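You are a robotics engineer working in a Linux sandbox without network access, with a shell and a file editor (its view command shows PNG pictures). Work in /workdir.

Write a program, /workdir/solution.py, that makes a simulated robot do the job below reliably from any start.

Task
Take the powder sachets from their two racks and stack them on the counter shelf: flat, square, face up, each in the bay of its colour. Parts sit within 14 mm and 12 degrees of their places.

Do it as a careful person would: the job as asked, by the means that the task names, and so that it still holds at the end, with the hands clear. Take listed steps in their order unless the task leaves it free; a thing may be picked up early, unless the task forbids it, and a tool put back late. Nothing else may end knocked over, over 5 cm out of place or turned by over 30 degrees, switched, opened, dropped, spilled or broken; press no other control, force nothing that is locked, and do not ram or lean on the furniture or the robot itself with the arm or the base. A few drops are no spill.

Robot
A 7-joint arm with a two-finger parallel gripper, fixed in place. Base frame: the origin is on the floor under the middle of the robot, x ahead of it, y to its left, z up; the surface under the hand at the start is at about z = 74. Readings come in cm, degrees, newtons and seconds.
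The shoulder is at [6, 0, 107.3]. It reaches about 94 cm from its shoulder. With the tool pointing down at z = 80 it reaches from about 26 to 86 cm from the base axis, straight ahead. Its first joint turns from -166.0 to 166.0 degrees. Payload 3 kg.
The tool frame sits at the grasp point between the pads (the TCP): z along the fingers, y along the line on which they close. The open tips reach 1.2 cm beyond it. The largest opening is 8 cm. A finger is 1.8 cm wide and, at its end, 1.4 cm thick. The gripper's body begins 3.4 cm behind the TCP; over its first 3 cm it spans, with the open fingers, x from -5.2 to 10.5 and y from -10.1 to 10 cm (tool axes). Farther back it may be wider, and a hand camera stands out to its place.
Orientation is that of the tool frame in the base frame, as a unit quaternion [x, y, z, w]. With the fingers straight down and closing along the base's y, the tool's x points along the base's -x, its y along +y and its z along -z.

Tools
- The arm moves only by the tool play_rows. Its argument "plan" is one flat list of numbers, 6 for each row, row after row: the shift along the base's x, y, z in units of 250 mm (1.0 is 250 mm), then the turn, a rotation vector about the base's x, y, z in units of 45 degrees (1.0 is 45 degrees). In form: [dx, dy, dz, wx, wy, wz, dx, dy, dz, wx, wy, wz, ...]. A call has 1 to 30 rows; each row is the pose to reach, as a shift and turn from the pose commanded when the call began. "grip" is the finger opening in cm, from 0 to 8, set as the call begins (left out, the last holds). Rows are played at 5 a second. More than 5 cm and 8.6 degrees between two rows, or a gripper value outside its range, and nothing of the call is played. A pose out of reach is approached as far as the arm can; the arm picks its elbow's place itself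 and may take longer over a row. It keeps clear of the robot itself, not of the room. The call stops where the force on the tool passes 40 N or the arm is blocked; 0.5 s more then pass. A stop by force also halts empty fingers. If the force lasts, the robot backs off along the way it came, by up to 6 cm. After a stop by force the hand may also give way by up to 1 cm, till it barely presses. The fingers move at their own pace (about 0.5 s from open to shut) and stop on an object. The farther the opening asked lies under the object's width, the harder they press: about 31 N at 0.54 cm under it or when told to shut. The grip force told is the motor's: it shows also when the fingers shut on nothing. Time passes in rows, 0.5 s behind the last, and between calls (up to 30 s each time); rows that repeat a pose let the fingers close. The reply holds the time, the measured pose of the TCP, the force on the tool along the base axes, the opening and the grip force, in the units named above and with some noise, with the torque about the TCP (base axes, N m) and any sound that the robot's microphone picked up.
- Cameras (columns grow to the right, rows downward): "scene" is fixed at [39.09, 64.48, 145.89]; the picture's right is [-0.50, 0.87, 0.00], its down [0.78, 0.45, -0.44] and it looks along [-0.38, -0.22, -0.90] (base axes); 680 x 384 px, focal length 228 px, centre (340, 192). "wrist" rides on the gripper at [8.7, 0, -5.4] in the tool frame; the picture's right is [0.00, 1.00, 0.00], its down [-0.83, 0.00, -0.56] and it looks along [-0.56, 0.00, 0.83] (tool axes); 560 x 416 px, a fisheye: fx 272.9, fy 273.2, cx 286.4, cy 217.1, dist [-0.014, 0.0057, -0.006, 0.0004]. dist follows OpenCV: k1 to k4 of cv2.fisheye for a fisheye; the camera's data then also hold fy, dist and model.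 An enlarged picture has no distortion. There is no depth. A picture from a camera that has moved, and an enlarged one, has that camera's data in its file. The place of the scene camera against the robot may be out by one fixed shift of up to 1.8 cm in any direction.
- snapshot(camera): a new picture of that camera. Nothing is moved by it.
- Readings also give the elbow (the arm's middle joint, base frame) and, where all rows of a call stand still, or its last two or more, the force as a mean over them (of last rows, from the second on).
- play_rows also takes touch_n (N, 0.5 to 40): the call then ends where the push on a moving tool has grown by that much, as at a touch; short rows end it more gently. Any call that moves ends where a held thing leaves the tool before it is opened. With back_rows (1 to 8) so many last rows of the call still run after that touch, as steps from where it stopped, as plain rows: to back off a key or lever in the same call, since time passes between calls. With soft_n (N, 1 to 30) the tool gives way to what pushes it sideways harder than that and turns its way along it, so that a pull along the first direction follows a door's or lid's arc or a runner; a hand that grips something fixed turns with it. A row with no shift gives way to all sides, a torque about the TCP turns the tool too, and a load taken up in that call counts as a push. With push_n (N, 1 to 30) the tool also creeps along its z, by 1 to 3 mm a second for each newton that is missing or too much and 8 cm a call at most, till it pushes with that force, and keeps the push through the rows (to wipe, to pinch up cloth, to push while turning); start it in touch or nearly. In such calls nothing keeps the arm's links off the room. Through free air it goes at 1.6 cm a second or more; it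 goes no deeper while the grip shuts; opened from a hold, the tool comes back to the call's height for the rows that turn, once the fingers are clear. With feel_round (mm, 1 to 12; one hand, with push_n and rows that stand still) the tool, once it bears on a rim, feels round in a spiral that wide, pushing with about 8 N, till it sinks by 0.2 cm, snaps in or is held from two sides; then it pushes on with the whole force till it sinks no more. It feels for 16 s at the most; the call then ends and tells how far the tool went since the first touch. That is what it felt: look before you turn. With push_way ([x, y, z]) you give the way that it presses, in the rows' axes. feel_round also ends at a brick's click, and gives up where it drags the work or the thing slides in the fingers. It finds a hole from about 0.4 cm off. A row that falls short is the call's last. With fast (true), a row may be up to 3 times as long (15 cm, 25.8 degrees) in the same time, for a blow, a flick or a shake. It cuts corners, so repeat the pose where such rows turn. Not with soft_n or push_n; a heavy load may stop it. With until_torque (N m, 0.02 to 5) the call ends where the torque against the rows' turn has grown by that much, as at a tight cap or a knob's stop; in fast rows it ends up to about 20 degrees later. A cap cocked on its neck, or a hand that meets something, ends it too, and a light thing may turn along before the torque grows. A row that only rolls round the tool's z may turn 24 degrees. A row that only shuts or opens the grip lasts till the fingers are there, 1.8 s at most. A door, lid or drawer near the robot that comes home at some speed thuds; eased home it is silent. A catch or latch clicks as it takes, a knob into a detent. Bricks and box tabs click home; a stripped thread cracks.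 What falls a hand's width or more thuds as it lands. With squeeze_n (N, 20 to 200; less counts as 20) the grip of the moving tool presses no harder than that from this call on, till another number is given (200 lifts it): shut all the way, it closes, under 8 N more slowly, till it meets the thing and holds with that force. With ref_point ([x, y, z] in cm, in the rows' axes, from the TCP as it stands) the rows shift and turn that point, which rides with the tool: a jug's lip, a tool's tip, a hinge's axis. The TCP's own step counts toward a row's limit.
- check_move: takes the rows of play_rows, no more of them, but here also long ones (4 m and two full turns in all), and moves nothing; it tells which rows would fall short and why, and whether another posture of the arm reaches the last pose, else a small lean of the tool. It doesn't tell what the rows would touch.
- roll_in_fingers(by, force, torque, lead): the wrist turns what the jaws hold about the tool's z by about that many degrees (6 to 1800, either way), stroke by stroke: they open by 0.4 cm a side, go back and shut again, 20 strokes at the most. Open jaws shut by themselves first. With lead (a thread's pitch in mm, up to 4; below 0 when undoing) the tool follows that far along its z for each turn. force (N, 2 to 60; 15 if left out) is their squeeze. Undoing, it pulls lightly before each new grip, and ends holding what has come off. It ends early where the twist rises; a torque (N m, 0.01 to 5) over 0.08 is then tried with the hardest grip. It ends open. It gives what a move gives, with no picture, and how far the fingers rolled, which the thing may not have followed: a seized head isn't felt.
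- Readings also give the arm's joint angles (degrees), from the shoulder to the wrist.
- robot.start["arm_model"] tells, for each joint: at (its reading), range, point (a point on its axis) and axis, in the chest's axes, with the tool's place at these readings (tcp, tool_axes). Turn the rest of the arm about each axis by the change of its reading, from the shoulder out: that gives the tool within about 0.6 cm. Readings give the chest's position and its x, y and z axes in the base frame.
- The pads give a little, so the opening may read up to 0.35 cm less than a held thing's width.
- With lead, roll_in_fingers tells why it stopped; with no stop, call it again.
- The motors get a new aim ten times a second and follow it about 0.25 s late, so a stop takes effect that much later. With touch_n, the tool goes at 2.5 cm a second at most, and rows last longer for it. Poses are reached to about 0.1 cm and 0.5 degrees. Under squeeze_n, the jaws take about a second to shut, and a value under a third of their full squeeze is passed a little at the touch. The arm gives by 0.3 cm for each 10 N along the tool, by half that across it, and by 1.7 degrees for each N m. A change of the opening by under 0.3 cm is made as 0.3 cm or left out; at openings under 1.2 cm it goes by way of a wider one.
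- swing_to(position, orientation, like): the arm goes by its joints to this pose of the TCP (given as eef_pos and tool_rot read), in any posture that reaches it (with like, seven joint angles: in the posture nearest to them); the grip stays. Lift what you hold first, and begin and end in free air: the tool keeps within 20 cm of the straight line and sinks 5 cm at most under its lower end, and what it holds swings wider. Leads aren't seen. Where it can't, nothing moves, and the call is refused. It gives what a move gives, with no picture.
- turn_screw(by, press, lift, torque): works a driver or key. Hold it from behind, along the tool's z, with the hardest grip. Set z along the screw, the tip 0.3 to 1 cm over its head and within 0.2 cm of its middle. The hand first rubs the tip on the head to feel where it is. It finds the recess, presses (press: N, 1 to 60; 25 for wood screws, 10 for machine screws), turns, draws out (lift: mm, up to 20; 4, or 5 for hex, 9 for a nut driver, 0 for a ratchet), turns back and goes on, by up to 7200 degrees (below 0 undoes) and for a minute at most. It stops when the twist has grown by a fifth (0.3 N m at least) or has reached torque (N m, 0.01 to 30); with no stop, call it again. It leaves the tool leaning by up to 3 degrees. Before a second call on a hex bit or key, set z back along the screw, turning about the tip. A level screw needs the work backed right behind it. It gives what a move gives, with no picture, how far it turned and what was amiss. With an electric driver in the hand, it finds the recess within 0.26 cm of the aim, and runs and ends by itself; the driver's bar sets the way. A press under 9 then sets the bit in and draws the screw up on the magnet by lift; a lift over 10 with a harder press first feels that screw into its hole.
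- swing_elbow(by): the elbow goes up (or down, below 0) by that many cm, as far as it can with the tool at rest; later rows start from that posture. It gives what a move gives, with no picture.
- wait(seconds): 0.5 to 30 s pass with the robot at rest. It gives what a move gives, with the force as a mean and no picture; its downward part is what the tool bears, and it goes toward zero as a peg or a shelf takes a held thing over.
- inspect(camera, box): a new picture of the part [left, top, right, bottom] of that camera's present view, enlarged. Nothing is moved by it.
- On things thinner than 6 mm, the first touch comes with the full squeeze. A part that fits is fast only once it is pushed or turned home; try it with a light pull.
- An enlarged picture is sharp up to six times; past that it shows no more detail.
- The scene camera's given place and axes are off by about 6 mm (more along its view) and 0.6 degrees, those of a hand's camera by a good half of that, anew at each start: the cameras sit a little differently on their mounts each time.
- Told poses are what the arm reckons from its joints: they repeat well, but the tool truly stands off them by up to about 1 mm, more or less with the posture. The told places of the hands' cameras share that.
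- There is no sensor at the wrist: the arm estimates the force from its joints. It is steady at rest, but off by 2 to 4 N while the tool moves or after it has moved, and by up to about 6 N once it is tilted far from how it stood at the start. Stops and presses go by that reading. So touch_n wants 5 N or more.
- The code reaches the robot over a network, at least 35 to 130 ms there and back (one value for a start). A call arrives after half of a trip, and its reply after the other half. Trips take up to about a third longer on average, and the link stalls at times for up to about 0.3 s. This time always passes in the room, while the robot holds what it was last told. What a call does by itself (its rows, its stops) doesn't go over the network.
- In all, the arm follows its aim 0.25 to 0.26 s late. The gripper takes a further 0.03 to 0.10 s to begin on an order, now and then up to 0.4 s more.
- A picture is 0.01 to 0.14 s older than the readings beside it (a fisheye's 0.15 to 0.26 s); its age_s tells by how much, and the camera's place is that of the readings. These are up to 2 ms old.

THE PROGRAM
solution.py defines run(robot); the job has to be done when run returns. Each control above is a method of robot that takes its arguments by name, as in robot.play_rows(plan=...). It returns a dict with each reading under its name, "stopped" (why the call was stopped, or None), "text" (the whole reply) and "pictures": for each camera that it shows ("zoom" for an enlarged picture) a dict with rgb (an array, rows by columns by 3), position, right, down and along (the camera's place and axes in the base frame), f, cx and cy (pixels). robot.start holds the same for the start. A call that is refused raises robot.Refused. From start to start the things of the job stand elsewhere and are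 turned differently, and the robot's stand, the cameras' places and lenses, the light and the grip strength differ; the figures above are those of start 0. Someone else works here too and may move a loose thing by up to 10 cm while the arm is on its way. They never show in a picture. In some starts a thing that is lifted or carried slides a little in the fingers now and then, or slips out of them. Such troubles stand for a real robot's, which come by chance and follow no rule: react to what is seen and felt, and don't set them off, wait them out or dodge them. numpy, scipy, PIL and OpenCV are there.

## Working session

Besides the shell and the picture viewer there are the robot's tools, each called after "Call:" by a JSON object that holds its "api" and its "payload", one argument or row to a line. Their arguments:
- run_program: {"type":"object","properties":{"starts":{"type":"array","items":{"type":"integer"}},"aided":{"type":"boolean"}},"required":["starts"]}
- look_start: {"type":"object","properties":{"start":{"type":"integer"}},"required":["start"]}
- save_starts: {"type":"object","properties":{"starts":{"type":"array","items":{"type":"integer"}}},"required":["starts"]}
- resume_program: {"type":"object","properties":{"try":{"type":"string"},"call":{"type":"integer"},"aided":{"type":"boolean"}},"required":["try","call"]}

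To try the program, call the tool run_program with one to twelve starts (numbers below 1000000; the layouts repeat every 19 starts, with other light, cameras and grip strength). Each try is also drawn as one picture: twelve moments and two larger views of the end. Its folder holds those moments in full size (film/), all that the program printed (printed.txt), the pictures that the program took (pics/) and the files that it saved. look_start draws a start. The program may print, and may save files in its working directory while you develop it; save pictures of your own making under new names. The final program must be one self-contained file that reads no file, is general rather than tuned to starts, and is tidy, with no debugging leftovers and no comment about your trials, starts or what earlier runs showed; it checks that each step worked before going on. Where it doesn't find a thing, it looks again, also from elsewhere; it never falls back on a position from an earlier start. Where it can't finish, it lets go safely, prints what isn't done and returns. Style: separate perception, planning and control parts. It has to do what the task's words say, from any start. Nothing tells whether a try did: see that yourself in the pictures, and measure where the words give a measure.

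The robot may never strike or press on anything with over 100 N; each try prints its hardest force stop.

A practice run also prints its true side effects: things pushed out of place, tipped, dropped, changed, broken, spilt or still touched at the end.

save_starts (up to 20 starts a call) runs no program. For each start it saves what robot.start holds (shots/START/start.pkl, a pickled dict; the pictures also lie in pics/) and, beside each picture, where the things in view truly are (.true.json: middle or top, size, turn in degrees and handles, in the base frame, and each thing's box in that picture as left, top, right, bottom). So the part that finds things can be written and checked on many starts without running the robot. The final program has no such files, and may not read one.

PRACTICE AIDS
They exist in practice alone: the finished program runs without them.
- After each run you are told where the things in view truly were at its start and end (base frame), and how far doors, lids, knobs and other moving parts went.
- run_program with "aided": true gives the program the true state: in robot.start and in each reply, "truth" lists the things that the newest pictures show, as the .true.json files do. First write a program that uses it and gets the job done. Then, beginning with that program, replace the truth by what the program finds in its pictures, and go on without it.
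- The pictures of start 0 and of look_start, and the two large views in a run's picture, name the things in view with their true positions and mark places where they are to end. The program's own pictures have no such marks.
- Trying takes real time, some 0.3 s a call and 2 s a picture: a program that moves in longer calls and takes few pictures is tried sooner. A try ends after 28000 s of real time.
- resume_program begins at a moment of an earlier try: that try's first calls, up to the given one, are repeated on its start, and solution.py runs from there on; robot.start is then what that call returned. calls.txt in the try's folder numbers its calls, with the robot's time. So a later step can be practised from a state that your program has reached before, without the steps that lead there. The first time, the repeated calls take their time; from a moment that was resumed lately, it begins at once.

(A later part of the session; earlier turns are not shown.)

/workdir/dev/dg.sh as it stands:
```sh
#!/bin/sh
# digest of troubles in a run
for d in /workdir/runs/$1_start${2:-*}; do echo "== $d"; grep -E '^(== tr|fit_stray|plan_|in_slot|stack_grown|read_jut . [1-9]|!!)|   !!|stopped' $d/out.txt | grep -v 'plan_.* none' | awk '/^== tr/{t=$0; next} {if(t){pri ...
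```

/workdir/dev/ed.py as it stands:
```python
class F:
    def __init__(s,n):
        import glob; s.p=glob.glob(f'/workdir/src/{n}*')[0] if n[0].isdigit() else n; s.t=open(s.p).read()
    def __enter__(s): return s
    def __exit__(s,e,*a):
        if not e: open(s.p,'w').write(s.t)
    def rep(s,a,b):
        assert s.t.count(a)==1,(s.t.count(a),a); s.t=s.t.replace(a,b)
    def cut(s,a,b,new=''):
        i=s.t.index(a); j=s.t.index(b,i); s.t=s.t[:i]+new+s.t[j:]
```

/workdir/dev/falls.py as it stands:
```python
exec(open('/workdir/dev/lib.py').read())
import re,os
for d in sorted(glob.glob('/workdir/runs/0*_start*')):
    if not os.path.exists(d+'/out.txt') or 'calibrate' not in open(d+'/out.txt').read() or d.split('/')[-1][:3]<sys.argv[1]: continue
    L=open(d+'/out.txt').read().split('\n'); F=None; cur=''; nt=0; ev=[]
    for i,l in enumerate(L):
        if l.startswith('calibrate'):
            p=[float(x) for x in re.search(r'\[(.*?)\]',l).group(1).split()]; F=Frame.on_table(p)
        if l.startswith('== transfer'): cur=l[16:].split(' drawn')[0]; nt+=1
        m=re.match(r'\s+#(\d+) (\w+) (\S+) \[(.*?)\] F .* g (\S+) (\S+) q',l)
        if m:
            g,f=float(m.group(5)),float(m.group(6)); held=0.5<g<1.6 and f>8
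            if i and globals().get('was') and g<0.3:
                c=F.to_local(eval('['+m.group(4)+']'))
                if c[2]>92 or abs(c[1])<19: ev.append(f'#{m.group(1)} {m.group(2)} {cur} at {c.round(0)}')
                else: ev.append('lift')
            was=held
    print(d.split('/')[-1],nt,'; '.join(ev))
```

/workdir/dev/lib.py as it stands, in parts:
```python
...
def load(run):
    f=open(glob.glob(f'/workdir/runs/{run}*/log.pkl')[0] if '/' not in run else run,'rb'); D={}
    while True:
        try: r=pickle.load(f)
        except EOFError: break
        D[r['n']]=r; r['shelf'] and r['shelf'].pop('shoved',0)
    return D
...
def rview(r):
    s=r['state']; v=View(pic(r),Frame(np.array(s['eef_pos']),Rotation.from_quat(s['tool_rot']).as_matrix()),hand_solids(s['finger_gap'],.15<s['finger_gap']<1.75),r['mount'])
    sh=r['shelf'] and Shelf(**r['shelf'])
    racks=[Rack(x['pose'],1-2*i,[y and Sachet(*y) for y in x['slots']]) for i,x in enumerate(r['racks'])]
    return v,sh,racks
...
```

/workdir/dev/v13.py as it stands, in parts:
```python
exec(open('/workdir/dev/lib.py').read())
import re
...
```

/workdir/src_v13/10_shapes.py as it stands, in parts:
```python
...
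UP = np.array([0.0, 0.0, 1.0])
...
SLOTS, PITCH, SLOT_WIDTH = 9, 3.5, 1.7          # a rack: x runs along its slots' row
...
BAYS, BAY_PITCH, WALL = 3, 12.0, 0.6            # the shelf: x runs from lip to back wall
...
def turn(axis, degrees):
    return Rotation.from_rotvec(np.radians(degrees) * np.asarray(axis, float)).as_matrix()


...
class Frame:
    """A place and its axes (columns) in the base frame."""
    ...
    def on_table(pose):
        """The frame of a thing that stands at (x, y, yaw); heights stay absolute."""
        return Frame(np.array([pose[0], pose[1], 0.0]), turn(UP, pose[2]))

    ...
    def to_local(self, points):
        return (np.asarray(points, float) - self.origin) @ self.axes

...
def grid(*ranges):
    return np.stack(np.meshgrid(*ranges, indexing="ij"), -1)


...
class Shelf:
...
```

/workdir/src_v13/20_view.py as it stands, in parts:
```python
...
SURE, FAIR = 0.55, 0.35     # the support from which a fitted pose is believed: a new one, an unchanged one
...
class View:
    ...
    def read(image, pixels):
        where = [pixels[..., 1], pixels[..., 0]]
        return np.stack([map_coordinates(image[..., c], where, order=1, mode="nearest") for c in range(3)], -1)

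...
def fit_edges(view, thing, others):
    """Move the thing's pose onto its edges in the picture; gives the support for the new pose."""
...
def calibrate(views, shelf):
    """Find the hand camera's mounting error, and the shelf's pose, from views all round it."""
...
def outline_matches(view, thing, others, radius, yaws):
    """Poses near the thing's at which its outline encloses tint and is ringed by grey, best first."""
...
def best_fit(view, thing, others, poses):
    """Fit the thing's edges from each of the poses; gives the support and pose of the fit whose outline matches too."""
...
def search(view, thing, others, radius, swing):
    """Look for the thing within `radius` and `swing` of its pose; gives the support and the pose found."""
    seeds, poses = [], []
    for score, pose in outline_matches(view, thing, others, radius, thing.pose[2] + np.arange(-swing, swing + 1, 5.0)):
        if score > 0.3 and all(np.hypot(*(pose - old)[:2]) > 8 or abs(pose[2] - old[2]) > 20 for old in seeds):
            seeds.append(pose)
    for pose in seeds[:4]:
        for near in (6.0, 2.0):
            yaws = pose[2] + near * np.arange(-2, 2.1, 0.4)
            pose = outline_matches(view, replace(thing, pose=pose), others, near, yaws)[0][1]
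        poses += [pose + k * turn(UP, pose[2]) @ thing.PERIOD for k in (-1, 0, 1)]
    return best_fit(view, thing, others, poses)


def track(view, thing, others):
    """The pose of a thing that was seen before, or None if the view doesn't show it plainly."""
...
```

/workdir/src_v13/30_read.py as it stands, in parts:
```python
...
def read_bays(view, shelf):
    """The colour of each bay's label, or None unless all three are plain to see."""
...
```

View /tmp/a.png

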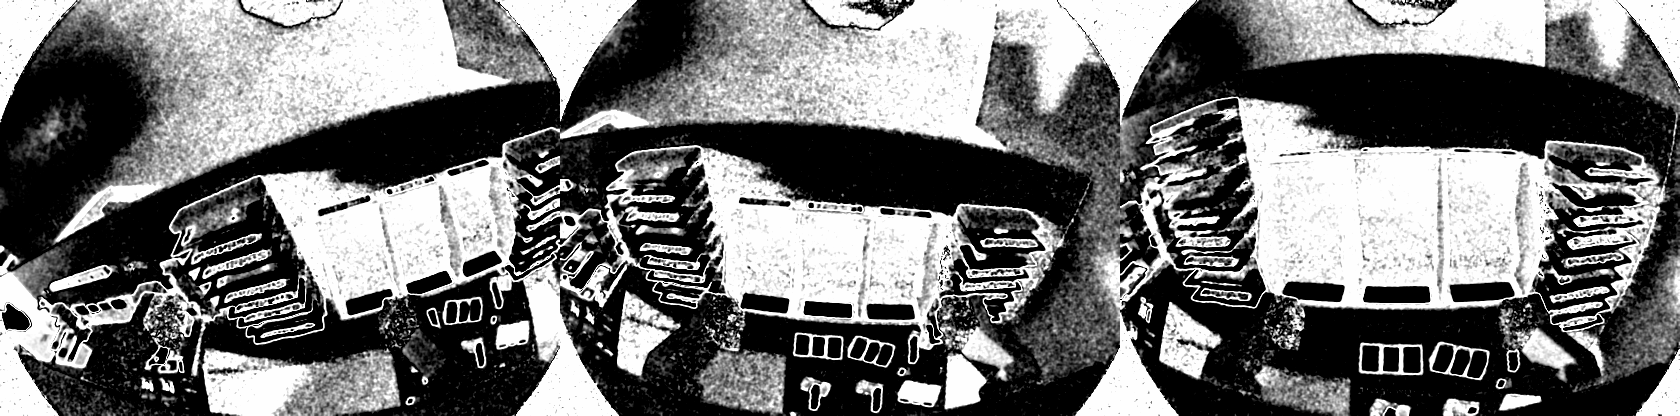

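```bash
cd /workdir; cat > /tmp/s43.py <<'E'
exec(open('/workdir/dev/lib.py').read())
D=load('/workdir/runs/083_start43/log.pkl')
T=Frame.on_table(np.array([47.96,46.08,45.02]))
def rel(p): return np.append(T.to_local((p[0],p[1],0))[:2],p[2]-45)
for n,g,radius,swing in ((21,[41.3,42.1,50],35.,60.),(24,[42.94,42.9,44.83],12.,20.),(9,[46.73,37.95,41.8],12.,20.)):
    view,_,_=rview(D[n]); thing=Shelf(np.array(g)); others=()
    seeds=[]
    for score, pose in outline_matches(view, thing, others, radius, thing.pose[2] + np.arange(-swing, swing + 1, 5.0)):
        if score > 0.3 and all(np.hypot(*(pose - old)[:2]) > 8 or abs(pose[2] - old[2]) > 20 for old in seeds):
            seeds.append(pose); print(n,'seed',round(score,2),rel(pose))
    for pose in seeds[:4]:
        for near in (6.0, 2.0):
            yaws = pose[2] + near * np.arange(-2, 2.1, 0.4)
            sc,pose = outline_matches(view, replace(thing, pose=pose), others, near, yaws)[0]
            print('   ',near,round(sc,2),rel(pose))
        for k in (-1,0,1):
            gs=replace(thing,pose=pose + k * turn(UP, pose[2]) @ thing.PERIOD); t=time.time(); s=fit_edges(view,gs,()); print('      ',k,round(s,2),rel(gs.pose),round(outline_matches(view,gs,(),0.,gs.pose[2:])[0][0],2),round(time.time()-t,2))
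E
python3 /tmp/s43.py; grep -n "search(\|track(\|PERIOD" src/*.py
```

```text
21 seed 0.79 [-5.4  -0.93  0.  ]
21 seed 0.67 [ -2.57  -2.35 -25.  ]
21 seed 0.6 [-1.16 -2.35 25.  ]
21 seed 0.57 [ -2.22   7.91 -10.  ]
21 seed 0.55 [-40.05  -0.21   0.  ]
21 seed 0.53 [ -2.93  -5.53 -50.  ]
21 seed 0.51 [-1.86  9.67 15.  ]
21 seed 0.5 [-0.81  2.25 50.  ]
21 seed 0.5 [ -1.16   7.55 -35.  ]
21 seed 0.44 [  0.96 -14.37  65.  ]
21 seed 0.43 [ -2.93 -13.31  10.  ]
21 seed 0.43 [ -7.18 -15.43 -15.  ]
21 seed 0.39 [-38.63  12.52  15.  ]
21 seed 0.37 [  3.8   16.04 -40.  ]
21 seed 0.35 [  2.72 -15.43  35.  ]
    6.0 0.77 [-6.11 -0.93  0.  ]
    2.0 0.78 [-5.4   1.19 -3.2 ]
       -1 0.33 [ -5.75 -10.72   0.22] 0.46 0.08
       0 0.35 [-5.8   1.31 -0.25] 0.76 0.07
       1 0.31 [-5.3  12.41 -3.13] 0.44 0.07
    6.0 0.7 [ -3.28   2.6  -15.4 ]
    2.0 0.7 [ -3.28   1.9  -14.6 ]
       -1 0.27 [ -7.63  -9.75 -13.37] 0.44 0.07
       0 0.29 [ -3.01   1.35 -11.75] 0.68 0.08
       1 0.28 [ -0.31  15.17 -11.05] 0.37 0.11
    6.0 0.62 [-3.63 -1.29 13.  ]
    2.0 0.68 [-5.05 -1.29  9.  ]
       -1 0.26 [ -3.76 -11.68   8.64] 0.42 0.13
       0 0.21 [-6.25 -0.46  3.49] 0.71 0.12
       1 0.22 [-5.6  10.05  7.74] 0.45 0.07
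    6.0 0.69 [-5.05  2.25 -5.2 ]
    2.0 0.77 [-5.76  0.13 -2.8 ]
       -1 0.34 [ -5.67 -11.57   0.7 ] 0.42 0.07
       0 0.34 [-5.8   1.31 -0.22] 0.76 0.07
       1 0.31 [-5.29 12.41 -3.16] 0.44 0.07
24 seed 0.91 [-3.32  0.24 -0.17]
24 seed 0.58 [-3.32 12.26 -0.17]
24 seed 0.56 [ -4.74  -9.66 -20.17]
24 seed 0.5 [ -2.62 -12.49   4.83]
    6.0 0.87 [-4.38  0.6  -0.17]
    2.0 0.9 [-3.68  0.6  -2.57]
       -1 0.26 [ -5.54 -11.43  -3.35] 0.37 0.07
       0 0.29 [-3.97  1.39 -0.13] 0.86 0.07
       1 0.3 [-2.23 12.3  -2.25] 0.42 0.07
    6.0 0.69 [-3.32  3.78 -4.97]
    2.0 0.85 [-3.32  0.95 -4.97]
       -1 0.26 [ -5.56 -11.43  -3.37] 0.36 0.08
       0 0.29 [-3.97  1.39 -0.16] 0.86 0.07
       1 0.3 [-2.86 12.54 -4.5 ] 0.47 0.07
    6.0 0.7 [-4.03 -1.88 -8.17]
    2.0 0.86 [-4.03  0.95 -4.97]
       -1 0.25 [ -5.56 -11.43  -3.35] 0.36 0.08
       0 0.3 [-3.98  1.4  -0.15] 0.86 0.07
       1 0.28 [-3.81 12.54 -2.48] 0.48 0.08
    6.0 0.68 [-2.97 -4.35  4.83]
    2.0 0.78 [-3.32 -1.88  4.03]
       -1 0.27 [ -2.53 -12.4    4.88] 0.41 0.07
       0 0.21 [-3.97 -0.77 -0.16] 0.85 0.07
       1 0.27 [-4.25 11.79  2.  ] 0.49 0.08
9 seed 0.88 [-3.08  1.49 -3.2 ]
9 seed 0.56 [ -3.79  -8.41 -23.2 ]
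9 seed 0.52 [ -3.09 -11.24   1.8 ]
9 seed 0.44 [-5.55 11.03 11.8 ]
9 seed 0.36 [ -8.04 -19.73 -23.2 ]
    6.0 0.84 [-3.79 -0.64  1.6 ]
    2.0 0.84 [-3.44 -0.28 -0.8 ]
       -1 0.27 [ -4.05 -11.78   0.39] 0.47 0.08
       0 0.25 [-4.08  0.19 -0.42] 0.83 0.07
       1 0.29 [-3.64 12.22 -1.82] 0.48 0.07
    6.0 0.71 [ -3.08  -0.64 -11.2 ]
    2.0 0.83 [-2.73  1.13 -8.  ]
       -1 0.21 [ -5.18 -10.75  -7.82] 0.46 0.07
       0 0.24 [ -1.3    1.07 -11.63] 0.73 0.07
       1 0.27 [-1.1  14.29 -7.07] 0.38 0.07
    6.0 0.7 [-3.44 -3.11 -0.6 ]
    2.0 0.82 [-3.44 -0.28  0.2 ]
       -1 0.28 [ -4.05 -11.78   0.4 ] 0.47 0.08
       0 0.26 [-4.05  0.18 -0.58] 0.83 0.07
       1 0.33 [-3.13 12.17  0.1 ] 0.45 0.07
    6.0 0.67 [-3.08  5.02 -0.2 ]
    2.0 0.72 [-3.08  2.19 -3.4 ]
       -1 0.27 [ -4.04 -11.77   0.48] 0.46 0.07
       0 0.25 [-3.03  0.15 -0.44] 0.82 0.07
       1 0.42 [-0.03 14.31  0.08] 0.4 0.08
src/10_shapes.py:128:    PERIOD = (PITCH, 0.0, 0.0)
src/10_shapes.py:186:    PERIOD = (0.0, BAY_PITCH, 0.0)
src/20_view.py:209:def search(view, thing, others, radius, swing):
src/20_view.py:219:        poses += [pose + k * turn(UP, pose[2]) @ thing.PERIOD for k in (-1, 0, 1)]
src/20_view.py:223:def track(view, thing, others):
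src/20_view.py:228:        support, pose = max((support, pose), search(view, thing, others, 13.0, 35.0), key=lambda fit: fit[0])
src/60_job.py:29:                    support, pose = search(view, ahead, (), 35.0, 60.0)
src/60_job.py:38:        shelf.pose = search(views[0], shelf, (), 12.0, 20.0)[1]
src/60_job.py:52:                support, pose = search(view, rack, self.others(rack), radius, 35.0)
src/60_job.py:87:        pose = track(view, thing, self.others(thing))
```

```bash
cd /workdir; cp -r src src_v14; cat > /tmp/e.py <<'E'
exec(open('dev/ed.py').read())
with F('10') as f:
    f.rep('''    PERIOD = (PITCH, 0.0, 0.0)
''','''    PERIOD, SLACK = (PITCH, 0.0, 0.0), (0.0, 0.0)
''')
    f.rep('''    PERIOD = (0.0, BAY_PITCH, 0.0)
''','''    PERIOD, SLACK = (0.0, BAY_PITCH, 0.0), (5.0, 2.5)                   # shadows can shift its outline by the slack
''')
with F('20') as f:
    f.rep('''    return best_fit(view, thing, others, poses)


def track''','''    support, pose = best_fit(view, thing, others, poses)
    if 0 < support < SURE and any(thing.SLACK):
        steps = grid(*(np.arange(-slack, slack + 1, 2.5) for slack in thing.SLACK), [0.0]).reshape(-1, 3)
        return best_fit(view, thing, others, pose + steps @ turn(UP, pose[2]).T)
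    return support, pose


def track''')
E
python3 /tmp/e.py; cat > /tmp/all.py <<'E'
exec(open('/workdir/dev/lib.py').read())
import re
half=int(sys.argv[1])
seen={}
for p in sorted(glob.glob('/workdir/runs/*/log.pkl')):
    m=re.search(r'(\d+)_start(\d+)',p); run,s=int(m[1]),int(m[2])
    if run>=40: seen.setdefault(s,[]).append(p)
def head(p,N=8):
    f=open(p,'rb'); D=[]
    for _ in range(N):
        try: D.append(pickle.load(f))
        except EOFError: break
    return D
for s in sorted(seen)[half::2]:
    for p in seen[s][::-1]:
        D=head(p)
        if D and isinstance(D[0],dict) and D[0].get('n')==3 and not D[0]['shelf'] and len(D)>6: break
    else: continue
    tr=next((r['shelf']['pose'] for r in D if r['shelf']),np.array([47.96,46.08,45.02]))
    T=Frame.on_table(tr); rel=lambda p: np.append(T.to_local((p[0],p[1],0))[:2],p[2]-tr[2]).round(1)
    v,_,_=rview(D[0]); ahead=Shelf(np.array([6+55*np.cos(np.radians(25)),55*np.sin(np.radians(25)),25.]))
    out=[]
    for sl in ((0.,0.),(5.,2.5)):
        Shelf.SLACK=sl; su,po=search(v,ahead,(),35.,60.); out+=[round(su,2),rel(po)]
    r=[r for r in D if not r['shelf']][-4] if s!=43 else D[2]
    v,_,_=rview(r); sc,po=outline_matches(v,Shelf(tr),(),8.,[tr[2]])[0]
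    print(s,*out,'| outline',round(sc,2),rel(po),flush=True)
E
python3 /tmp/all.py 0 > /tmp/o0 2>&1 & python3 /tmp/all.py 1 > /tmp/o1 2>&1; wait; sort -n /tmp/o0 /tmp/o1
```

```text
0 0.79 [-0.2  0.4  0.3] 0.79 [-0.2  0.4  0.3] | outline 1.06 [0. 0. 0.]
1 0.85 [-0.4  0.5  0.1] 0.85 [-0.4  0.5  0.1] | outline 1.05 [-0.4  0.4  0. ]
2 0.89 [-0.3  0.3  0. ] 0.89 [-0.3  0.3  0. ] | outline 1.07 [-0.4  0.4  0. ]
3 0.78 [-0.4  0.2  0.8] 0.78 [-0.4  0.2  0.8] | outline 1.03 [0. 0. 0.]
4 0.57 [-0.1  0.3  0.3] 0.57 [-0.1  0.3  0.3] | outline 1.01 [ 0.  -0.5  0. ]
5 0.87 [-0.4 -0.2 -0.2] 0.87 [-0.4 -0.2 -0.2] | outline 1.08 [-0.4 -0.4  0. ]
6 0.58 [-0.3 -0.4  0. ] 0.58 [-0.3 -0.4  0. ] | outline 1.08 [0. 0. 0.]
7 0.34 [-0.5 -0.4 -1.5] 0.56 [-0.1 -0.4  0. ] | outline 0.99 [0. 0. 0.]
8 0.86 [-0.1 -0.2 -0. ] 0.86 [-0.1 -0.2 -0. ] | outline 1.06 [0. 0. 0.]
9 0.7 [-0.4 -0.6 -0.4] 0.7 [-0.4 -0.6 -0.4] | outline 1.02 [-0.  -0.7  0. ]
10 0.91 [-0.2  0.   0. ] 0.91 [-0.2  0.   0. ] | outline 1.06 [-0.4  0.4  0. ]
11 0.86 [ 0.   0.1 -0.1] 0.86 [ 0.   0.1 -0.1] | outline 1.05 [0. 0. 0.]
12 0.56 [-0.4  0.3  0.1] 0.56 [-0.4  0.3  0.1] | outline 0.93 [-0.5  0.5  0. ]
13 0.63 [-0.6 -0.  -0.4] 0.63 [-0.6 -0.  -0.4] | outline 1.08 [-0.4  0.4  0. ]
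14 0.6 [-0.2 -0.2 -0.1] 0.6 [-0.2 -0.2 -0.1] | outline 1.02 [-0.4 -0.4  0. ]
31 0.55 [-0.2 -0.5 -0.3] 0.55 [-0.2 -0.5 -0.3] | outline 0.89 [-0.5 -1.   0. ]
32 0.67 [-0.1 -0.3 -0.1] 0.67 [-0.1 -0.3 -0.1] | outline 1.09 [0. 0. 0.]
33 0.46 [ 1.2 -0.2 -0.3] 0.32 [-1.   0.3 -0.1] | outline 1.02 [ 0.3 -1.1  0. ]
34 0.9 [-0.1 -0.1  0.3] 0.9 [-0.1 -0.1  0.3] | outline 1.03 [0. 0. 0.]
35 0.54 [-0.2 -0.1 -0. ] 0.54 [-0.2 -0.1 -0. ] | outline 1.06 [0. 0. 0.]
36 0.58 [-0.4 -0.  -0.2] 0.58 [-0.4 -0.  -0.2] | outline 0.9 [-0.7  0.   0. ]
37 0.35 [ 0. -3.  0.] 0.34 [ 0. -3.  0.] | outline 0.89 [-3.5 -4.2  0. ]
38 0.65 [ 0.2 -0.3  0.2] 0.65 [ 0.2 -0.3  0.2] | outline 1.05 [ 0.4 -0.4  0. ]
39 0.51 [-0.1 -0.2 -0.5] 0.51 [-0.1 -0.2 -0.5] | outline 1.07 [0. 0. 0.]
40 0.85 [-0.  -1.  -0.2] 0.85 [-0.  -1.  -0.2] | outline 1.07 [ 0.4 -1.1  0. ]
41 0.68 [ 0.  -0.6  0.2] 0.68 [ 0.  -0.6  0.2] | outline 1.07 [0. 0. 0.]
42 0.58 [ 0.2 -0.   0.5] 0.58 [ 0.2 -0.   0.5] | outline 1.04 [ 0. -1.  0.]
43 0.24 [-3.5 -1.9 12.9] 0.25 [-3.5 -1.9 12.9] | outline 0.81 [0. 0. 0.]
44 0.68 [-0.3  0.2  0.3] 0.68 [-0.3  0.2  0.3] | outline 1.04 [0. 0. 0.]
45 0.87 [ 0.3 -0.3 -0.2] 0.87 [ 0.3 -0.3 -0.2] | outline 1.03 [ 0.4 -0.4  0. ]
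46 0.77 [-0.4  0.1 -0.3] 0.77 [-0.4  0.1 -0.3] | outline 1.06 [-0.4 -0.4  0. ]
47 0.78 [-0.3 -0.2 -0.2] 0.78 [-0.3 -0.2 -0.2] | outline 1.05 [-0.4 -0.4  0. ]
48 0.24 [-5.4 -6.1 -0.5] 0.4 [-0.1 -5.5 -0.4] | outline 0.9 [0. 0. 0.]
49 0.5 [-1.3  0.3 -0.5] 0.47 [ 0.2  0.3 -0.4] | outline 1.04 [0.4 0.4 0. ]
50 0.42 [-0.1 -0.1  0.3] 0.48 [-0.1  0.   0.3] | outline 1.03 [-0. -0.  0.]
51 0.41 [-0.2 -4.4 -0.5] 0.55 [-0.1 -0.1 -0.5] | outline 0.87 [-3.9 -0.3  0. ]
52 0.61 [-0.3  0.1  0.1] 0.61 [-0.3  0.1  0.1] | outline 1.02 [-0.4 -0.4  0. ]
53 0.89 [ 0.3 -0.1 -0.1] 0.89 [ 0.3 -0.1 -0.1] | outline 1.04 [0.4 0.4 0. ]
54 0.58 [-0.2  0.   0.1] 0.58 [-0.2  0.   0.1] | outline 1.02 [0. 0. 0.]
```

```bash
cd /workdir; dev/dg.sh 083 "" 170 2>&1 | grep -v "^best_fit\|^calibrate" | head -120; python3 dev/falls.py 083 | tail -20
```

```text
== /workdir/runs/083_start43
!! SETBACK the shelf was not found
== /workdir/runs/083_start44
== transfer the right rack 1 0 [5, 6, 6] drawn 0.0
stack_grown True
stack_grown True
stack_grown True
== /workdir/runs/083_start45
== transfer the right rack 1 0 [5, 6, 6] drawn -0.0
stack_grown True
stack_grown True
stack_grown True
== /workdir/runs/083_start46
== transfer the right rack 1 0 [5, 6, 6] drawn 0.0
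plan_nudge 0 [6, 6, 6] 1 (4.2, array([-11.9, 12. , 83.6]), (0.0))
stack_grown True
stack_grown True
stack_grown True
== /workdir/runs/083_start47
== transfer the right rack 1 0 [5, 6, 6] drawn 0.0
stack_grown True
stack_grown True
stack_grown True
== /workdir/runs/083_start48
== transfer the right rack 1 0 [5, 6, 6] drawn 0.0
stack_grown True
stack_grown True
stack_grown True
== /workdir/runs/083_start49
== transfer the left rack 0 0 [2, 0, 0] drawn 0.0
 #80 [25.3, 47.3, 88.0] stop: the held thing left the tool; the commanded pose is 
!! SETBACK it slipped back into its slot
== transfer the left rack 1 1 [3, 2, 3] drawn 0.0
 #208 [28.3, 49.4, 87.3] stop: the held thing left the tool; the commanded pose is 
!! SETBACK it slipped back into its slot
 #223 [38.3, 45.4, 94.2] stop: the held thing left the tool; the commanded pose is 
stack_grown False
 fit 4 1.3 [-2.3 30.8 81.8] 81.7 31.9 down
plan_pinch ((1.0), span=9.6, depth=2.0, offset=(4.9), doubt=1.0) 7.2 8.5 z [-0.2 0.0 -0.9] [-1. 25.6 82.8]
 #248 [35.8, 42.6, 85.9] stop: the held thing left the tool; the commanded pose is 
 #255 [57.2, 30.1, 86.2] stop: the force on the tool changed by as much as was ask
stack_grown True
== transfer the right rack 5 1 [3, 4, 3] drawn 4.8
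 #317 [77.9, 3.6, 87.3] stop: the held thing left the tool; the commanded pose is 
!! SETBACK it slipped back into its slot
== transfer the right rack 1 0 [5, 6, 6] drawn 0.0
stack_grown True
stack_grown True
stack_grown True
== /workdir/runs/083_start50
== transfer the right rack 4 2 [3, 0, 1] drawn 0.0
 #121 [47.6, -23.7, 88.3] stop: the held thing left the tool; the commanded pose is 
!! SETBACK it slipped back into its slot
== transfer the left rack 5 2 [3, 6, 4] drawn 0.0
 #306 [50.5, 41.3, 87.6] stop: the held thing left the tool; the commanded pose is 
!! SETBACK it slipped back into its slot
== transfer the right rack 1 0 [5, 6, 6] drawn 0.0
stack_grown True
stack_grown True
stack_grown True
== /workdir/runs/083_start51
== transfer the right rack 1 0 [5, 6, 6] drawn -0.0
stack_grown True
stack_grown True
stack_grown True
== /workdir/runs/083_start52
== transfer the right rack 1 0 [5, 6, 6] drawn 0.0
stack_grown True
stack_grown True
stack_grown True
== /workdir/runs/083_start53
== transfer the right rack 1 0 [5, 6, 6] drawn -0.0
stack_grown True
stack_grown True
stack_grown True
== /workdir/runs/083_start54
== transfer the right rack 1 0 [5, 6, 6] drawn 0.0
stack_grown True
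stack_grown True
plan_nudge 1 [6, 6, 6] 1 (4.2, array([-12. , 0. , 83.6]), (0.0))
stack_grown True
083_start43 0 
083_start44 18 
083_start45 18 
083_start46 18 
083_start47 18 
083_start48 18 
083_start49 18 lift; lift; lift
083_start50 18 lift; lift
083_start51 18 
083_start52 18 
083_start53 18 
083_start54 18 
```

```bash
cd /workdir; cat > /tmp/tr.py <<'E'
exec(open('/workdir/dev/lib.py').read())
import re
def search2(view, thing, others, radius, swing, mode):
    seeds, poses = [], []
    for score, pose in outline_matches(view, thing, others, radius, thing.pose[2] + np.arange(-swing, swing + 1, 5.0)):
        if score > 0.3 and all(np.hypot(*(pose - old)[:2]) > 8 or abs(pose[2] - old[2]) > 20 for old in seeds):
            seeds.append(pose)
    for pose in seeds[:4]:
        for near in (6.0, 2.0):
            yaws = pose[2] + near * np.arange(-2, 2.1, 0.4)
            pose = outline_matches(view, replace(thing, pose=pose), others, near, yaws)[0][1]
        poses += [pose + k * turn(UP, pose[2]) @ thing.PERIOD for k in (-1, 0, 1)]
    first = best_fit(view, thing, others, poses)
    out=[first]
    for sl,base in (((5,2.5),first[1]),((5,5),first[1]),((5,5),poses[1] if poses else first[1])):
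        if 0<first[0]<SURE:
            steps = grid(*(np.arange(-slack, slack + 1, 2.5) for slack in sl), [0.0]).reshape(-1, 3)
            out.append(best_fit(view, thing, others, [first[1],*(base + steps @ turn(UP, base[2]).T)]))
        else: out.append(first)
    return out
rng=np.random.default_rng(0)
for p in sys.argv[1:]:
    D=load(sorted(glob.glob(f'/workdir/runs/{p}/log.pkl'))[-1]); ns=sorted(D)
    tr0=next((D[n]['shelf']['pose'] for n in ns if D[n]['shelf']),np.array([47.96,46.08,45.02]))
    early=[n for n in ns if not D[n]['shelf']][:8]
    late=[n for n in ns if D[n]['shelf'] and np.hypot(*(np.array(D[n]['state']['eef_pos'])-D[n]['shelf']['pose'])[:2])<16]
    late=late[:4]+late[4::max(1,len(late)//6)]
    for n in early+late:
        v,sh,racks=rview(D[n]); tr=sh.pose if sh else tr0; sh=sh or Shelf(tr)
        T=Frame.on_table(tr); rel=lambda p: np.append(T.to_local((p[0],p[1],0))[:2],p[2]-tr[2]).round(1)
        a=rng.uniform(0,6.28); g=replace(sh,pose=tr+(7*np.cos(a),7*np.sin(a),rng.uniform(-8,8)))
        res=search2(v,g,racks,13.,35. if n in late else 20.,0)
        ok=lambda r: ('OK ' if r[0]>SURE else 'ok ') if np.abs(rel(r[1])).max()<1.2 else ('BAD' if r[0]>SURE else 'no ')
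        print(p,n,*[f'{ok(r)} {r[0]:.2f}' for r in res],rel(res[0][1]),flush=True)
E
timeout 500 python3 /tmp/tr.py 083_start43 083_start51 '*_start33' > /tmp/o0 2>&1 & timeout 500 python3 /tmp/tr.py 083_start48 '*_start37' 083_start49 > /tmp/o1 2>&1; wait; cat /tmp/o0 /tmp/o1 | grep -v "OK .*OK .*OK .*OK "; cat /tmp/o0 /tmp/o1 | wc -l
```

```text
083_start43 3 no  0.22 OK  0.74 OK  0.74 OK  0.74 [-6.2 -2.5 -0.1]
083_start43 6 no  0.30 no  0.46 OK  0.72 OK  0.72 [-7.2 -5.2  2.5]
083_start43 12 no  0.52 OK  0.86 OK  0.86 OK  0.86 [-0.2 -1.9 -0.1]
083_start43 15 no  0.32 OK  0.74 OK  0.74 OK  0.74 [-2.6  0.3 -0. ]
083_start43 21 no  0.52 no  0.53 OK  0.77 OK  0.77 [-0.1  5.5  0.2]
083_start43 24 no  0.29 OK  0.73 OK  0.73 OK  0.74 [-4.   1.4 -0.1]
083_start51 3 no  0.37 no  0.41 OK  0.55 OK  0.55 [-0.2 -6.4 -0.5]
083_start51 6 ok  0.51 ok  0.46 ok  0.46 ok  0.51 [-0.3 -0.5 -0.5]
083_start51 9 ok  0.51 no  0.44 no  0.44 ok  0.51 [-0.3  0.1 -0.6]
083_start51 12 ok  0.39 ok  0.45 ok  0.45 ok  0.46 [ 0.1 -0.5 -0.6]
083_start51 15 ok  0.43 ok  0.39 ok  0.39 ok  0.43 [ 0.1  0.1 -0.5]
083_start51 44 no  0.47 OK  0.95 OK  0.95 OK  0.95 [0.1 3.2 0.2]
083_start51 52 no  0.46 no  0.46 OK  0.85 OK  0.85 [-0.   5.3 -0.1]
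083_start51 63 no  0.32 OK  0.66 OK  0.66 OK  0.66 [-0.1  3.6 -0.8]
083_start51 82 no  0.48 OK  0.95 OK  0.95 OK  0.95 [ 0.   4.5 -0. ]
083_start51 322 no  0.22 no  0.20 no  0.24 no  0.20 [ 0.8 -7.9 16.6]
083_start51 421 BAD 0.57 BAD 0.57 BAD 0.57 BAD 0.57 [0.1 3.2 0.1]
083_start51 441 no  0.29 OK  0.83 OK  0.83 OK  0.84 [-3.3 -2.7  1.7]
*_start33 3 ok  0.40 ok  0.36 ok  0.36 ok  0.40 [-0.1 -0.6 -0.2]
*_start33 6 ok  0.38 ok  0.40 ok  0.40 ok  0.34 [ 0.3  0.5 -0. ]
*_start33 9 ok  0.45 ok  0.45 ok  0.45 ok  0.45 [0.3 0.3 0.1]
*_start33 12 ok  0.44 ok  0.44 ok  0.44 ok  0.43 [ 0.3 -0.3 -0.3]
*_start33 15 ok  0.39 ok  0.43 ok  0.43 ok  0.44 [ 0.3  0.9 -0. ]
083_start48 3 no  0.23 OK  0.72 OK  0.72 OK  0.73 [-5.4 -4.4 -0.4]
083_start48 6 no  0.42 no  0.46 OK  0.71 OK  0.71 [ 0.  -6.4 -0.6]
083_start48 9 no  0.43 no  0.52 OK  0.80 OK  0.80 [-0.1  5.5 -0.4]
083_start48 12 no  0.24 OK  0.72 OK  0.72 OK  0.72 [-3.4  1.2 -0.4]
083_start48 80 no  0.44 OK  0.74 OK  0.74 OK  0.74 [-0.1  4.1 -0.6]
083_start48 328 no  0.22 no  0.21 no  0.21 no  0.22 [ 1.  -6.7 25.5]
083_start48 435 no  0.29 no  0.54 OK  0.86 OK  0.86 [-2.1 -5.2 -4. ]
*_start37 3 no  0.21 no  0.35 no  0.35 no  0.35 [-4.3 -4.4 -0.1]
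*_start37 6 no  0.22 ok  0.49 ok  0.49 ok  0.47 [-3.  -3.2 -0.1]
*_start37 9 ok  0.49 ok  0.48 ok  0.48 ok  0.49 [-0.2 -0.1 -0.3]
*_start37 12 no  0.32 no  0.32 no  0.32 no  0.32 [-0.1 -4.3 -0.1]
*_start37 15 ok  0.42 ok  0.39 ok  0.39 ok  0.42 [-0.1 -0.1 -0.1]
*_start37 52 no  0.48 OK  0.88 OK  0.88 OK  0.88 [-0.   2.2 -0. ]
*_start37 315 no  0.43 no  0.43 OK  0.73 OK  0.73 [-0.  -5.3 -0.1]
*_start37 495 no  0.38 no  0.43 OK  0.76 OK  0.76 [-0.  -5.2 -0. ]
083_start49 3 ok  0.47 ok  0.52 ok  0.52 ok  0.47 [ 0.2  0.3 -0.4]
083_start49 6 ok  0.49 ok  0.48 ok  0.48 ok  0.49 [-0.   0.1 -0.5]
083_start49 9 ok  0.44 ok  0.37 ok  0.37 ok  0.43 [ 0.1 -0.3 -0.6]
083_start49 12 ok  0.50 ok  0.43 ok  0.43 ok  0.48 [-0.4  0.3 -0.4]
083_start49 15 ok  0.51 OK  0.59 OK  0.59 OK  0.58 [-0.2 -0.9 -0.5]
083_start49 467 no  0.29 no  0.24 no  0.24 no  0.29 [ -1.6   4.3 -28.4]
083_start49 517 BAD 0.79 BAD 0.79 BAD 0.79 BAD 0.79 [ -0.  -12.   -0.1]
85
```

```bash
cd /workdir; grep -H "was not where expected\|was not to be seen" runs/0[4-8]*/out.txt | cut -c1-120 | awk -F: '{print $2}' | sort | uniq -c; grep -H "the shelf was not where" runs/0[4-8]*/out.txt | cut -c1-100; python3 - <<'E'
import glob,re,numpy as np
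for p in sorted(glob.glob('/workdir/runs/083*/out.txt')):
    t=open(p).read()
    if 'transfer' not in t: continue
    i=t.index('== transfer')
    s=np.array([float(x) for x in re.findall(r'best_fit the shelf ([\d.]+)',t[i:])])
    c=re.findall(r'calibrate .*\] ([\d.]+) \d',t)
    print(p[14:25],len(s),np.percentile(s,[0,5,25,50]).round(2) if len(s) else '',(s<.55).sum(),(s<.7).sum(),c)
E
grep -n "best_fit" dev/*.py | head; for d in runs/0[4-8]*/out.txt; do n=$(grep -c "^calibrate" $d); [ $n -gt 0 ] && echo $d $(grep "^calibrate" $d | awk '{print $(NF-1)}'); done | awk '{s=$1; sub(/.*start/,"",s); sub(/\/.*/,"",s); $1=""; a[s]=$0} END{for(k in a) print k":"a[k]}' | sort -n | tr '\n' ';'
```

```text
      1 !! SETBACK the left rack was not where expected
      8 !! SETBACK the shelf was not to be seen
      1 !! SETBACK the shelf was not where expected
runs/049_start10/out.txt:!! SETBACK the shelf was not where expected
083_start44 51 [0.83 0.87 0.9  0.95] 0 0 ['0.863']
083_start45 51 [0.73 0.8  0.87 0.9 ] 0 0 ['0.878']
083_start46 52 [0.76 0.8  0.88 0.89] 0 0 ['0.87']
083_start47 51 [0.69 0.81 0.84 0.86] 0 1 ['0.832']
083_start48 51 [0.65 0.72 0.8  0.86] 0 2 ['0.7']
083_start49 61 [0.82 0.86 0.88 0.91] 0 0 ['0.876']
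083_start50 51 [0.8  0.87 0.9  0.94] 0 0 ['0.882']
083_start51 51 [0.66 0.69 0.77 0.84] 0 4 ['0.712']
083_start52 51 [0.74 0.81 0.86 0.9 ] 0 0 ['0.829']
083_start53 51 [0.66 0.73 0.88 0.9 ] 0 1 ['0.861']
083_start54 52 [0.78 0.82 0.86 0.92] 0 0 ['0.88']
dev/harness.py:49:spy_on('best_fit', lambda r, v, t, *a: (t, r[0], r[1], r[1] - t.pose))
dev/v13.py:10:        if armed and l.startswith('best_fit the shelf'): pose=np.array(re.findall(r'\[([^]]*)\]',l)[0].split(),float)
0: 0.776;1: 0.886;2: 0.842;3: 0.801;4: 0.859;5: 0.864;6: 0.879;7: 0.702;8: 0.83;9: 0.878;10: 0.825;11: 0.863;12: 0.69;13: 0.834;14: 0.854;31: 0.711;32: 0.822;33: 0.867;34: 0.815;35: 0.78;36: 0.694;37: 0.665;38: 0.863;39: 0.756;40: 0.839;41: 0.836;42: 0.844;43: 0.272 0.168 0.272 0.252 0.187;44: 0.863;45: 0.878;46: 0.87;47: 0.832;48: 0.7;49: 0.876;50: 0.882;51: 0.712;52: 0.829;53: 0.861;54: 0.88;
```

```bash
cd /workdir; cat > /tmp/e.py <<'E'
exec(open('dev/ed.py').read())
with F('10') as f:
    f.rep('''    PERIOD, SLACK = (PITCH, 0.0, 0.0), (0.0, 0.0)
''','''    PERIOD, SLACK = (PITCH, 0.0, 0.0), 0.0
''')
    f.rep('''    PERIOD, SLACK = (0.0, BAY_PITCH, 0.0), (5.0, 2.5)                   # shadows can shift its outline by the slack
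''','''    PERIOD, SLACK = (0.0, BAY_PITCH, 0.0), 5.0                          # shadows can shift its outline by the slack
''')
with F('20') as f:
    f.rep('''    support, pose = best_fit(view, thing, others, poses)
    if 0 < support < SURE and any(thing.SLACK):
        steps = grid(*(np.arange(-slack, slack + 1, 2.5) for slack in thing.SLACK), [0.0]).reshape(-1, 3)
        return best_fit(view, thing, others, pose + steps @ turn(UP, pose[2]).T)
    return support, pose
''','''    if poses and thing.SLACK:
        best, steps = poses[1], np.linspace(-thing.SLACK, thing.SLACK, 5)
        poses += list(best + grid(steps, steps, [0.0]).reshape(-1, 3) @ turn(UP, best[2]).T)
    return best_fit(view, thing, others, poses)
''')
E
python3 /tmp/e.py; sed -n 205,232p src/20_view.py; cat > /tmp/all.py <<'E'
exec(open('/workdir/dev/lib.py').read())
import re
half=int(sys.argv[1])
seen={}
for p in sorted(glob.glob('/workdir/runs/*/log.pkl')):
    m=re.search(r'(\d+)_start(\d+)',p); run,s=int(m[1]),int(m[2])
    if run>=40: seen.setdefault(s,[]).append(p)
def head(p,N=20):
    f=open(p,'rb'); D=[]
    for _ in range(N):
        try: D.append(pickle.load(f))
        except EOFError: break
    return D
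for s in sorted(seen)[half::2]:
    for p in seen[s][::-1]:
        D=head(p)
        if D and isinstance(D[0],dict) and D[0].get('n')==3 and not D[0]['shelf'] and len(D)>6: break
    else: continue
    tr=next((r['shelf']['pose'] for r in D if r['shelf']),np.array([47.96,46.08,45.02]))
    T=Frame.on_table(tr); rel=lambda p: np.append(T.to_local((p[0],p[1],0))[:2],p[2]-tr[2]).round(1)
    v,_,_=rview(D[0]); ahead=Shelf(np.array([6+55*np.cos(np.radians(25)),55*np.sin(np.radians(25)),25.]))
    su,po=search(v,ahead,(),35.,60.)
    rs=[r for r in D if not r['shelf']]; vs=[rview(r)[0] for r in (rs[-4:] if s!=43 else D[2:6])]
    sh=Shelf(po); s2,sh.pose=search(vs[0],sh,(),12.,20.); p2=sh.pose
    m,s3=calibrate(vs,sh)
    print(s,len(rs),round(su,2),rel(po),'|',round(s2,2),rel(p2),'|',round(s3,2),rel(sh.pose),read_bays(vs[0],sh),flush=True)
E
python3 /tmp/all.py 0 > /tmp/o0 2>&1 & python3 /tmp/all.py 1 > /tmp/o1 2>&1; wait; sort -n /tmp/o0 /tmp/o1
```

```text
            found.append((support + outline, support, guess.pose))
    return max(found, key=lambda match: match[0])[1:]


def search(view, thing, others, radius, swing):
    """Look for the thing within `radius` and `swing` of its pose; gives the support and the pose found."""
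    seeds, poses = [], []
    for score, pose in outline_matches(view, thing, others, radius, thing.pose[2] + np.arange(-swing, swing + 1, 5.0)):
        if score > 0.3 and all(np.hypot(*(pose - old)[:2]) > 8 or abs(pose[2] - old[2]) > 20 for old in seeds):
            seeds.append(pose)
    for pose in seeds[:4]:
        for near in (6.0, 2.0):
            yaws = pose[2] + near * np.arange(-2, 2.1, 0.4)
            pose = outline_matches(view, replace(thing, pose=pose), others, near, yaws)[0][1]
        poses += [pose + k * turn(UP, pose[2]) @ thing.PERIOD for k in (-1, 0, 1)]
    if poses and thing.SLACK:
        best, steps = poses[1], np.linspace(-thing.SLACK, thing.SLACK, 5)
        poses += list(best + grid(steps, steps, [0.0]).reshape(-1, 3) @ turn(UP, best[2]).T)
    return best_fit(view, thing, others, poses)


def track(view, thing, others):
    """The pose of a thing that was seen before, or None if the view doesn't show it plainly."""
    outlined = outline_matches(view, thing, others, 11.0, thing.pose[2:])[0][1]
    support, pose = best_fit(view, thing, others, [thing.pose, outlined])
    if support < SURE or apart(pose, thing.pose):
        support, pose = max((support, pose), search(view, thing, others, 13.0, 35.0), key=lambda fit: fit[0])
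    unchanged = np.hypot(*(pose - thing.pose)[:2]) < 0.5 and abs(pose[2] - thing.pose[2]) < 1.0
0 5 0.79 [-0.2  0.4  0.3] | 0.86 [-0.2  0.3  0.3] | 0.85 [-0.  -0.   0.1] ['orange', 'purple', 'green']
1 5 0.85 [-0.4  0.5  0.1] | 0.78 [-0.4  0.3  0.1] | 0.89 [-0.  0.  0.] ['orange', 'purple', 'green']
2 5 0.89 [-0.3  0.3  0. ] | 0.89 [-0.3  0.   0.1] | 0.89 [-0.  -0.   0.1] ['orange', 'purple', 'green']
3 5 0.78 [-0.4  0.2  0.8] | 0.47 [-0.4  0.1  0.9] | 0.86 [-0. -0. -0.] ['orange', 'purple', 'green']
4 5 0.57 [-0.1  0.3  0.3] | 0.5 [-0.   0.1  0.3] | 0.88 [-0. -0.  0.] ['orange', 'purple', 'green']
5 5 0.87 [-0.4 -0.2 -0.2] | 0.76 [-0.2 -0.2 -0.1] | 0.86 [-0.  0.  0.] ['orange', 'purple', 'green']
6 5 0.58 [-0.3 -0.4  0. ] | 0.59 [-0.1 -0.4 -0. ] | 0.89 [-0.  -0.  -0.1] ['orange', 'purple', 'green']
7 5 0.34 [-0.5 -0.4 -1.5] | 0.54 [ 0.1 -0.2 -0. ] | 0.72 [-0.  -0.   0.1] ['orange', 'purple', 'green']
8 5 0.86 [-0.1 -0.2 -0. ] | 0.78 [ 0.  -0.3 -0.1] | 0.86 [-0.  -0.   0.1] ['orange', 'purple', 'green']
9 5 0.7 [-0.4 -0.6 -0.4] | 0.42 [-0.1 -0.5 -0.2] | 0.9 [-0.  -0.  -0.1] ['orange', 'purple', 'green']
10 5 0.91 [-0.2  0.   0. ] | 0.87 [-0.1 -0.   0.2] | 0.88 [-0. -0.  0.] ['orange', 'purple', 'green']
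11 5 0.86 [ 0.   0.1 -0.1] | 0.88 [-0.   0.1 -0.1] | 0.89 [-0. -0. -0.] ['orange', 'purple', 'green']
12 5 0.56 [-0.4  0.3  0.1] | 0.63 [-0.2  0.4  0.1] | 0.7 [-0. -0.  0.] ['orange', 'purple', 'green']
13 5 0.63 [-0.6 -0.  -0.4] | 0.53 [-0.4  0.1 -0.3] | 0.86 [-0. -0.  0.] ['orange', 'purple', 'green']
14 5 0.6 [-0.2 -0.2 -0.1] | 0.55 [-0.  -0.1 -0. ] | 0.89 [-0. -0. -0.] ['orange', 'purple', 'green']
31 5 0.55 [-0.2 -0.5 -0.3] | 0.52 [-0.3 -0.4 -0.1] | 0.73 [-0. -0. -0.] ['orange', 'purple', 'green']
32 5 0.67 [-0.1 -0.3 -0.1] | 0.65 [ 0.1 -0.  -0.1] | 0.87 [-0. -0.  0.] ['orange', 'purple', 'green']
33 5 0.4 [-0.1 -0.6 -0.2] | 0.4 [ 0.3 -0.6 -0.1] | 0.89 [-0. -0. -0.] ['orange', 'purple', 'green']
34 5 0.9 [-0.1 -0.1  0.3] | 0.9 [ 0.  -0.   0.3] | 0.85 [-0. -0.  0.] ['orange', 'purple', 'green']
35 5 0.54 [-0.2 -0.1 -0. ] | 0.5 [ 0.   0.  -0.1] | 0.84 [-0. -0.  0.] ['orange', 'purple', 'green']
36 5 0.58 [-0.4 -0.  -0.2] | 0.61 [-0.4 -0.1 -0.2] | 0.7 [-0.  -0.   0.1] ['orange', 'purple', 'green']
37 5 0.35 [ 0. -3.  0.] | 0.48 [-0.1 -0.4  0. ] | 0.7 [-0.  -0.   0.1] ['orange', 'purple', 'green']
38 5 0.65 [ 0.2 -0.3  0.2] | 0.41 [ 0.5 -0.1  0.3] | 0.89 [-0. -0.  0.] ['orange', 'purple', 'green']
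39 5 0.51 [-0.1 -0.2 -0.5] | 0.5 [-0.1  0.  -0.3] | 0.85 [-0.  -0.   0.1] ['orange', 'purple', 'green']
40 5 0.85 [-0.  -1.  -0.2] | 0.73 [ 0.3 -0.8 -0.2] | 0.87 [-0. -0.  0.] ['orange', 'purple', 'green']
41 5 0.68 [ 0.  -0.6  0.2] | 0.76 [ 0.2 -0.4  0.1] | 0.88 [-0. -0. -0.] ['orange', 'purple', 'green']
42 5 0.58 [ 0.2 -0.   0.5] | 0.47 [ 0.1 -0.2  0.5] | 0.89 [-0. -0.  0.] ['orange', 'purple', 'green']
43 20 0.74 [-0.2  0.1  0. ] | 0.74 [-0.   0.1 -0. ] | 0.74 [ 0.1  0.4 -0. ] ['orange', 'purple', 'green']
44 5 0.68 [-0.3  0.2  0.3] | 0.56 [-0.3 -0.   0.3] | 0.86 [0. 0. 0.] ['orange', 'purple', 'green']
45 5 0.87 [ 0.3 -0.3 -0.2] | 0.88 [ 0.2 -0.1 -0.4] | 0.88 [ 0. -0.  0.] ['orange', 'purple', 'green']
46 5 0.77 [-0.4  0.1 -0.3] | 0.54 [-0.5 -0.2 -0.3] | 0.87 [-0. -0. -0.] ['orange', 'purple', 'green']
47 5 0.78 [-0.3 -0.2 -0.2] | 0.61 [-0.1 -0.1 -0. ] | 0.83 [0. 0. 0.] ['orange', 'purple', 'green']
48 7 0.72 [-0.1 -0.  -0.4] | 0.72 [-0.2 -0.  -0.5] | 0.7 [-0. -0. -0.] ['orange', 'purple', 'green']
49 5 0.47 [ 0.2  0.3 -0.4] | 0.49 [-0.   0.1 -0.5] | 0.88 [0. 0. 0.] ['orange', 'purple', 'green']
50 5 0.42 [-0.1 -0.1  0.3] | 0.43 [-0.3 -0.   0.3] | 0.88 [-0.  0.  0.] ['orange', 'purple', 'green']
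51 5 0.54 [-0.1 -0.1 -0.4] | 0.51 [-0.3 -0.5 -0.5] | 0.71 [ 0.  0. -0.] ['orange', 'purple', 'green']
52 5 0.61 [-0.3  0.1  0.1] | 0.6 [-0.2  0.1 -0.1] | 0.83 [0. 0. 0.] ['orange', 'purple', 'green']
53 5 0.89 [ 0.3 -0.1 -0.1] | 0.74 [ 0.2  0.  -0.1] | 0.86 [ 0. -0. -0.] ['orange', 'purple', 'green']
54 5 0.58 [-0.2  0.   0.1] | 0.75 [-0.1  0.1 -0. ] | 0.88 [0. 0. 0.] ['orange', 'purple', 'green']
```

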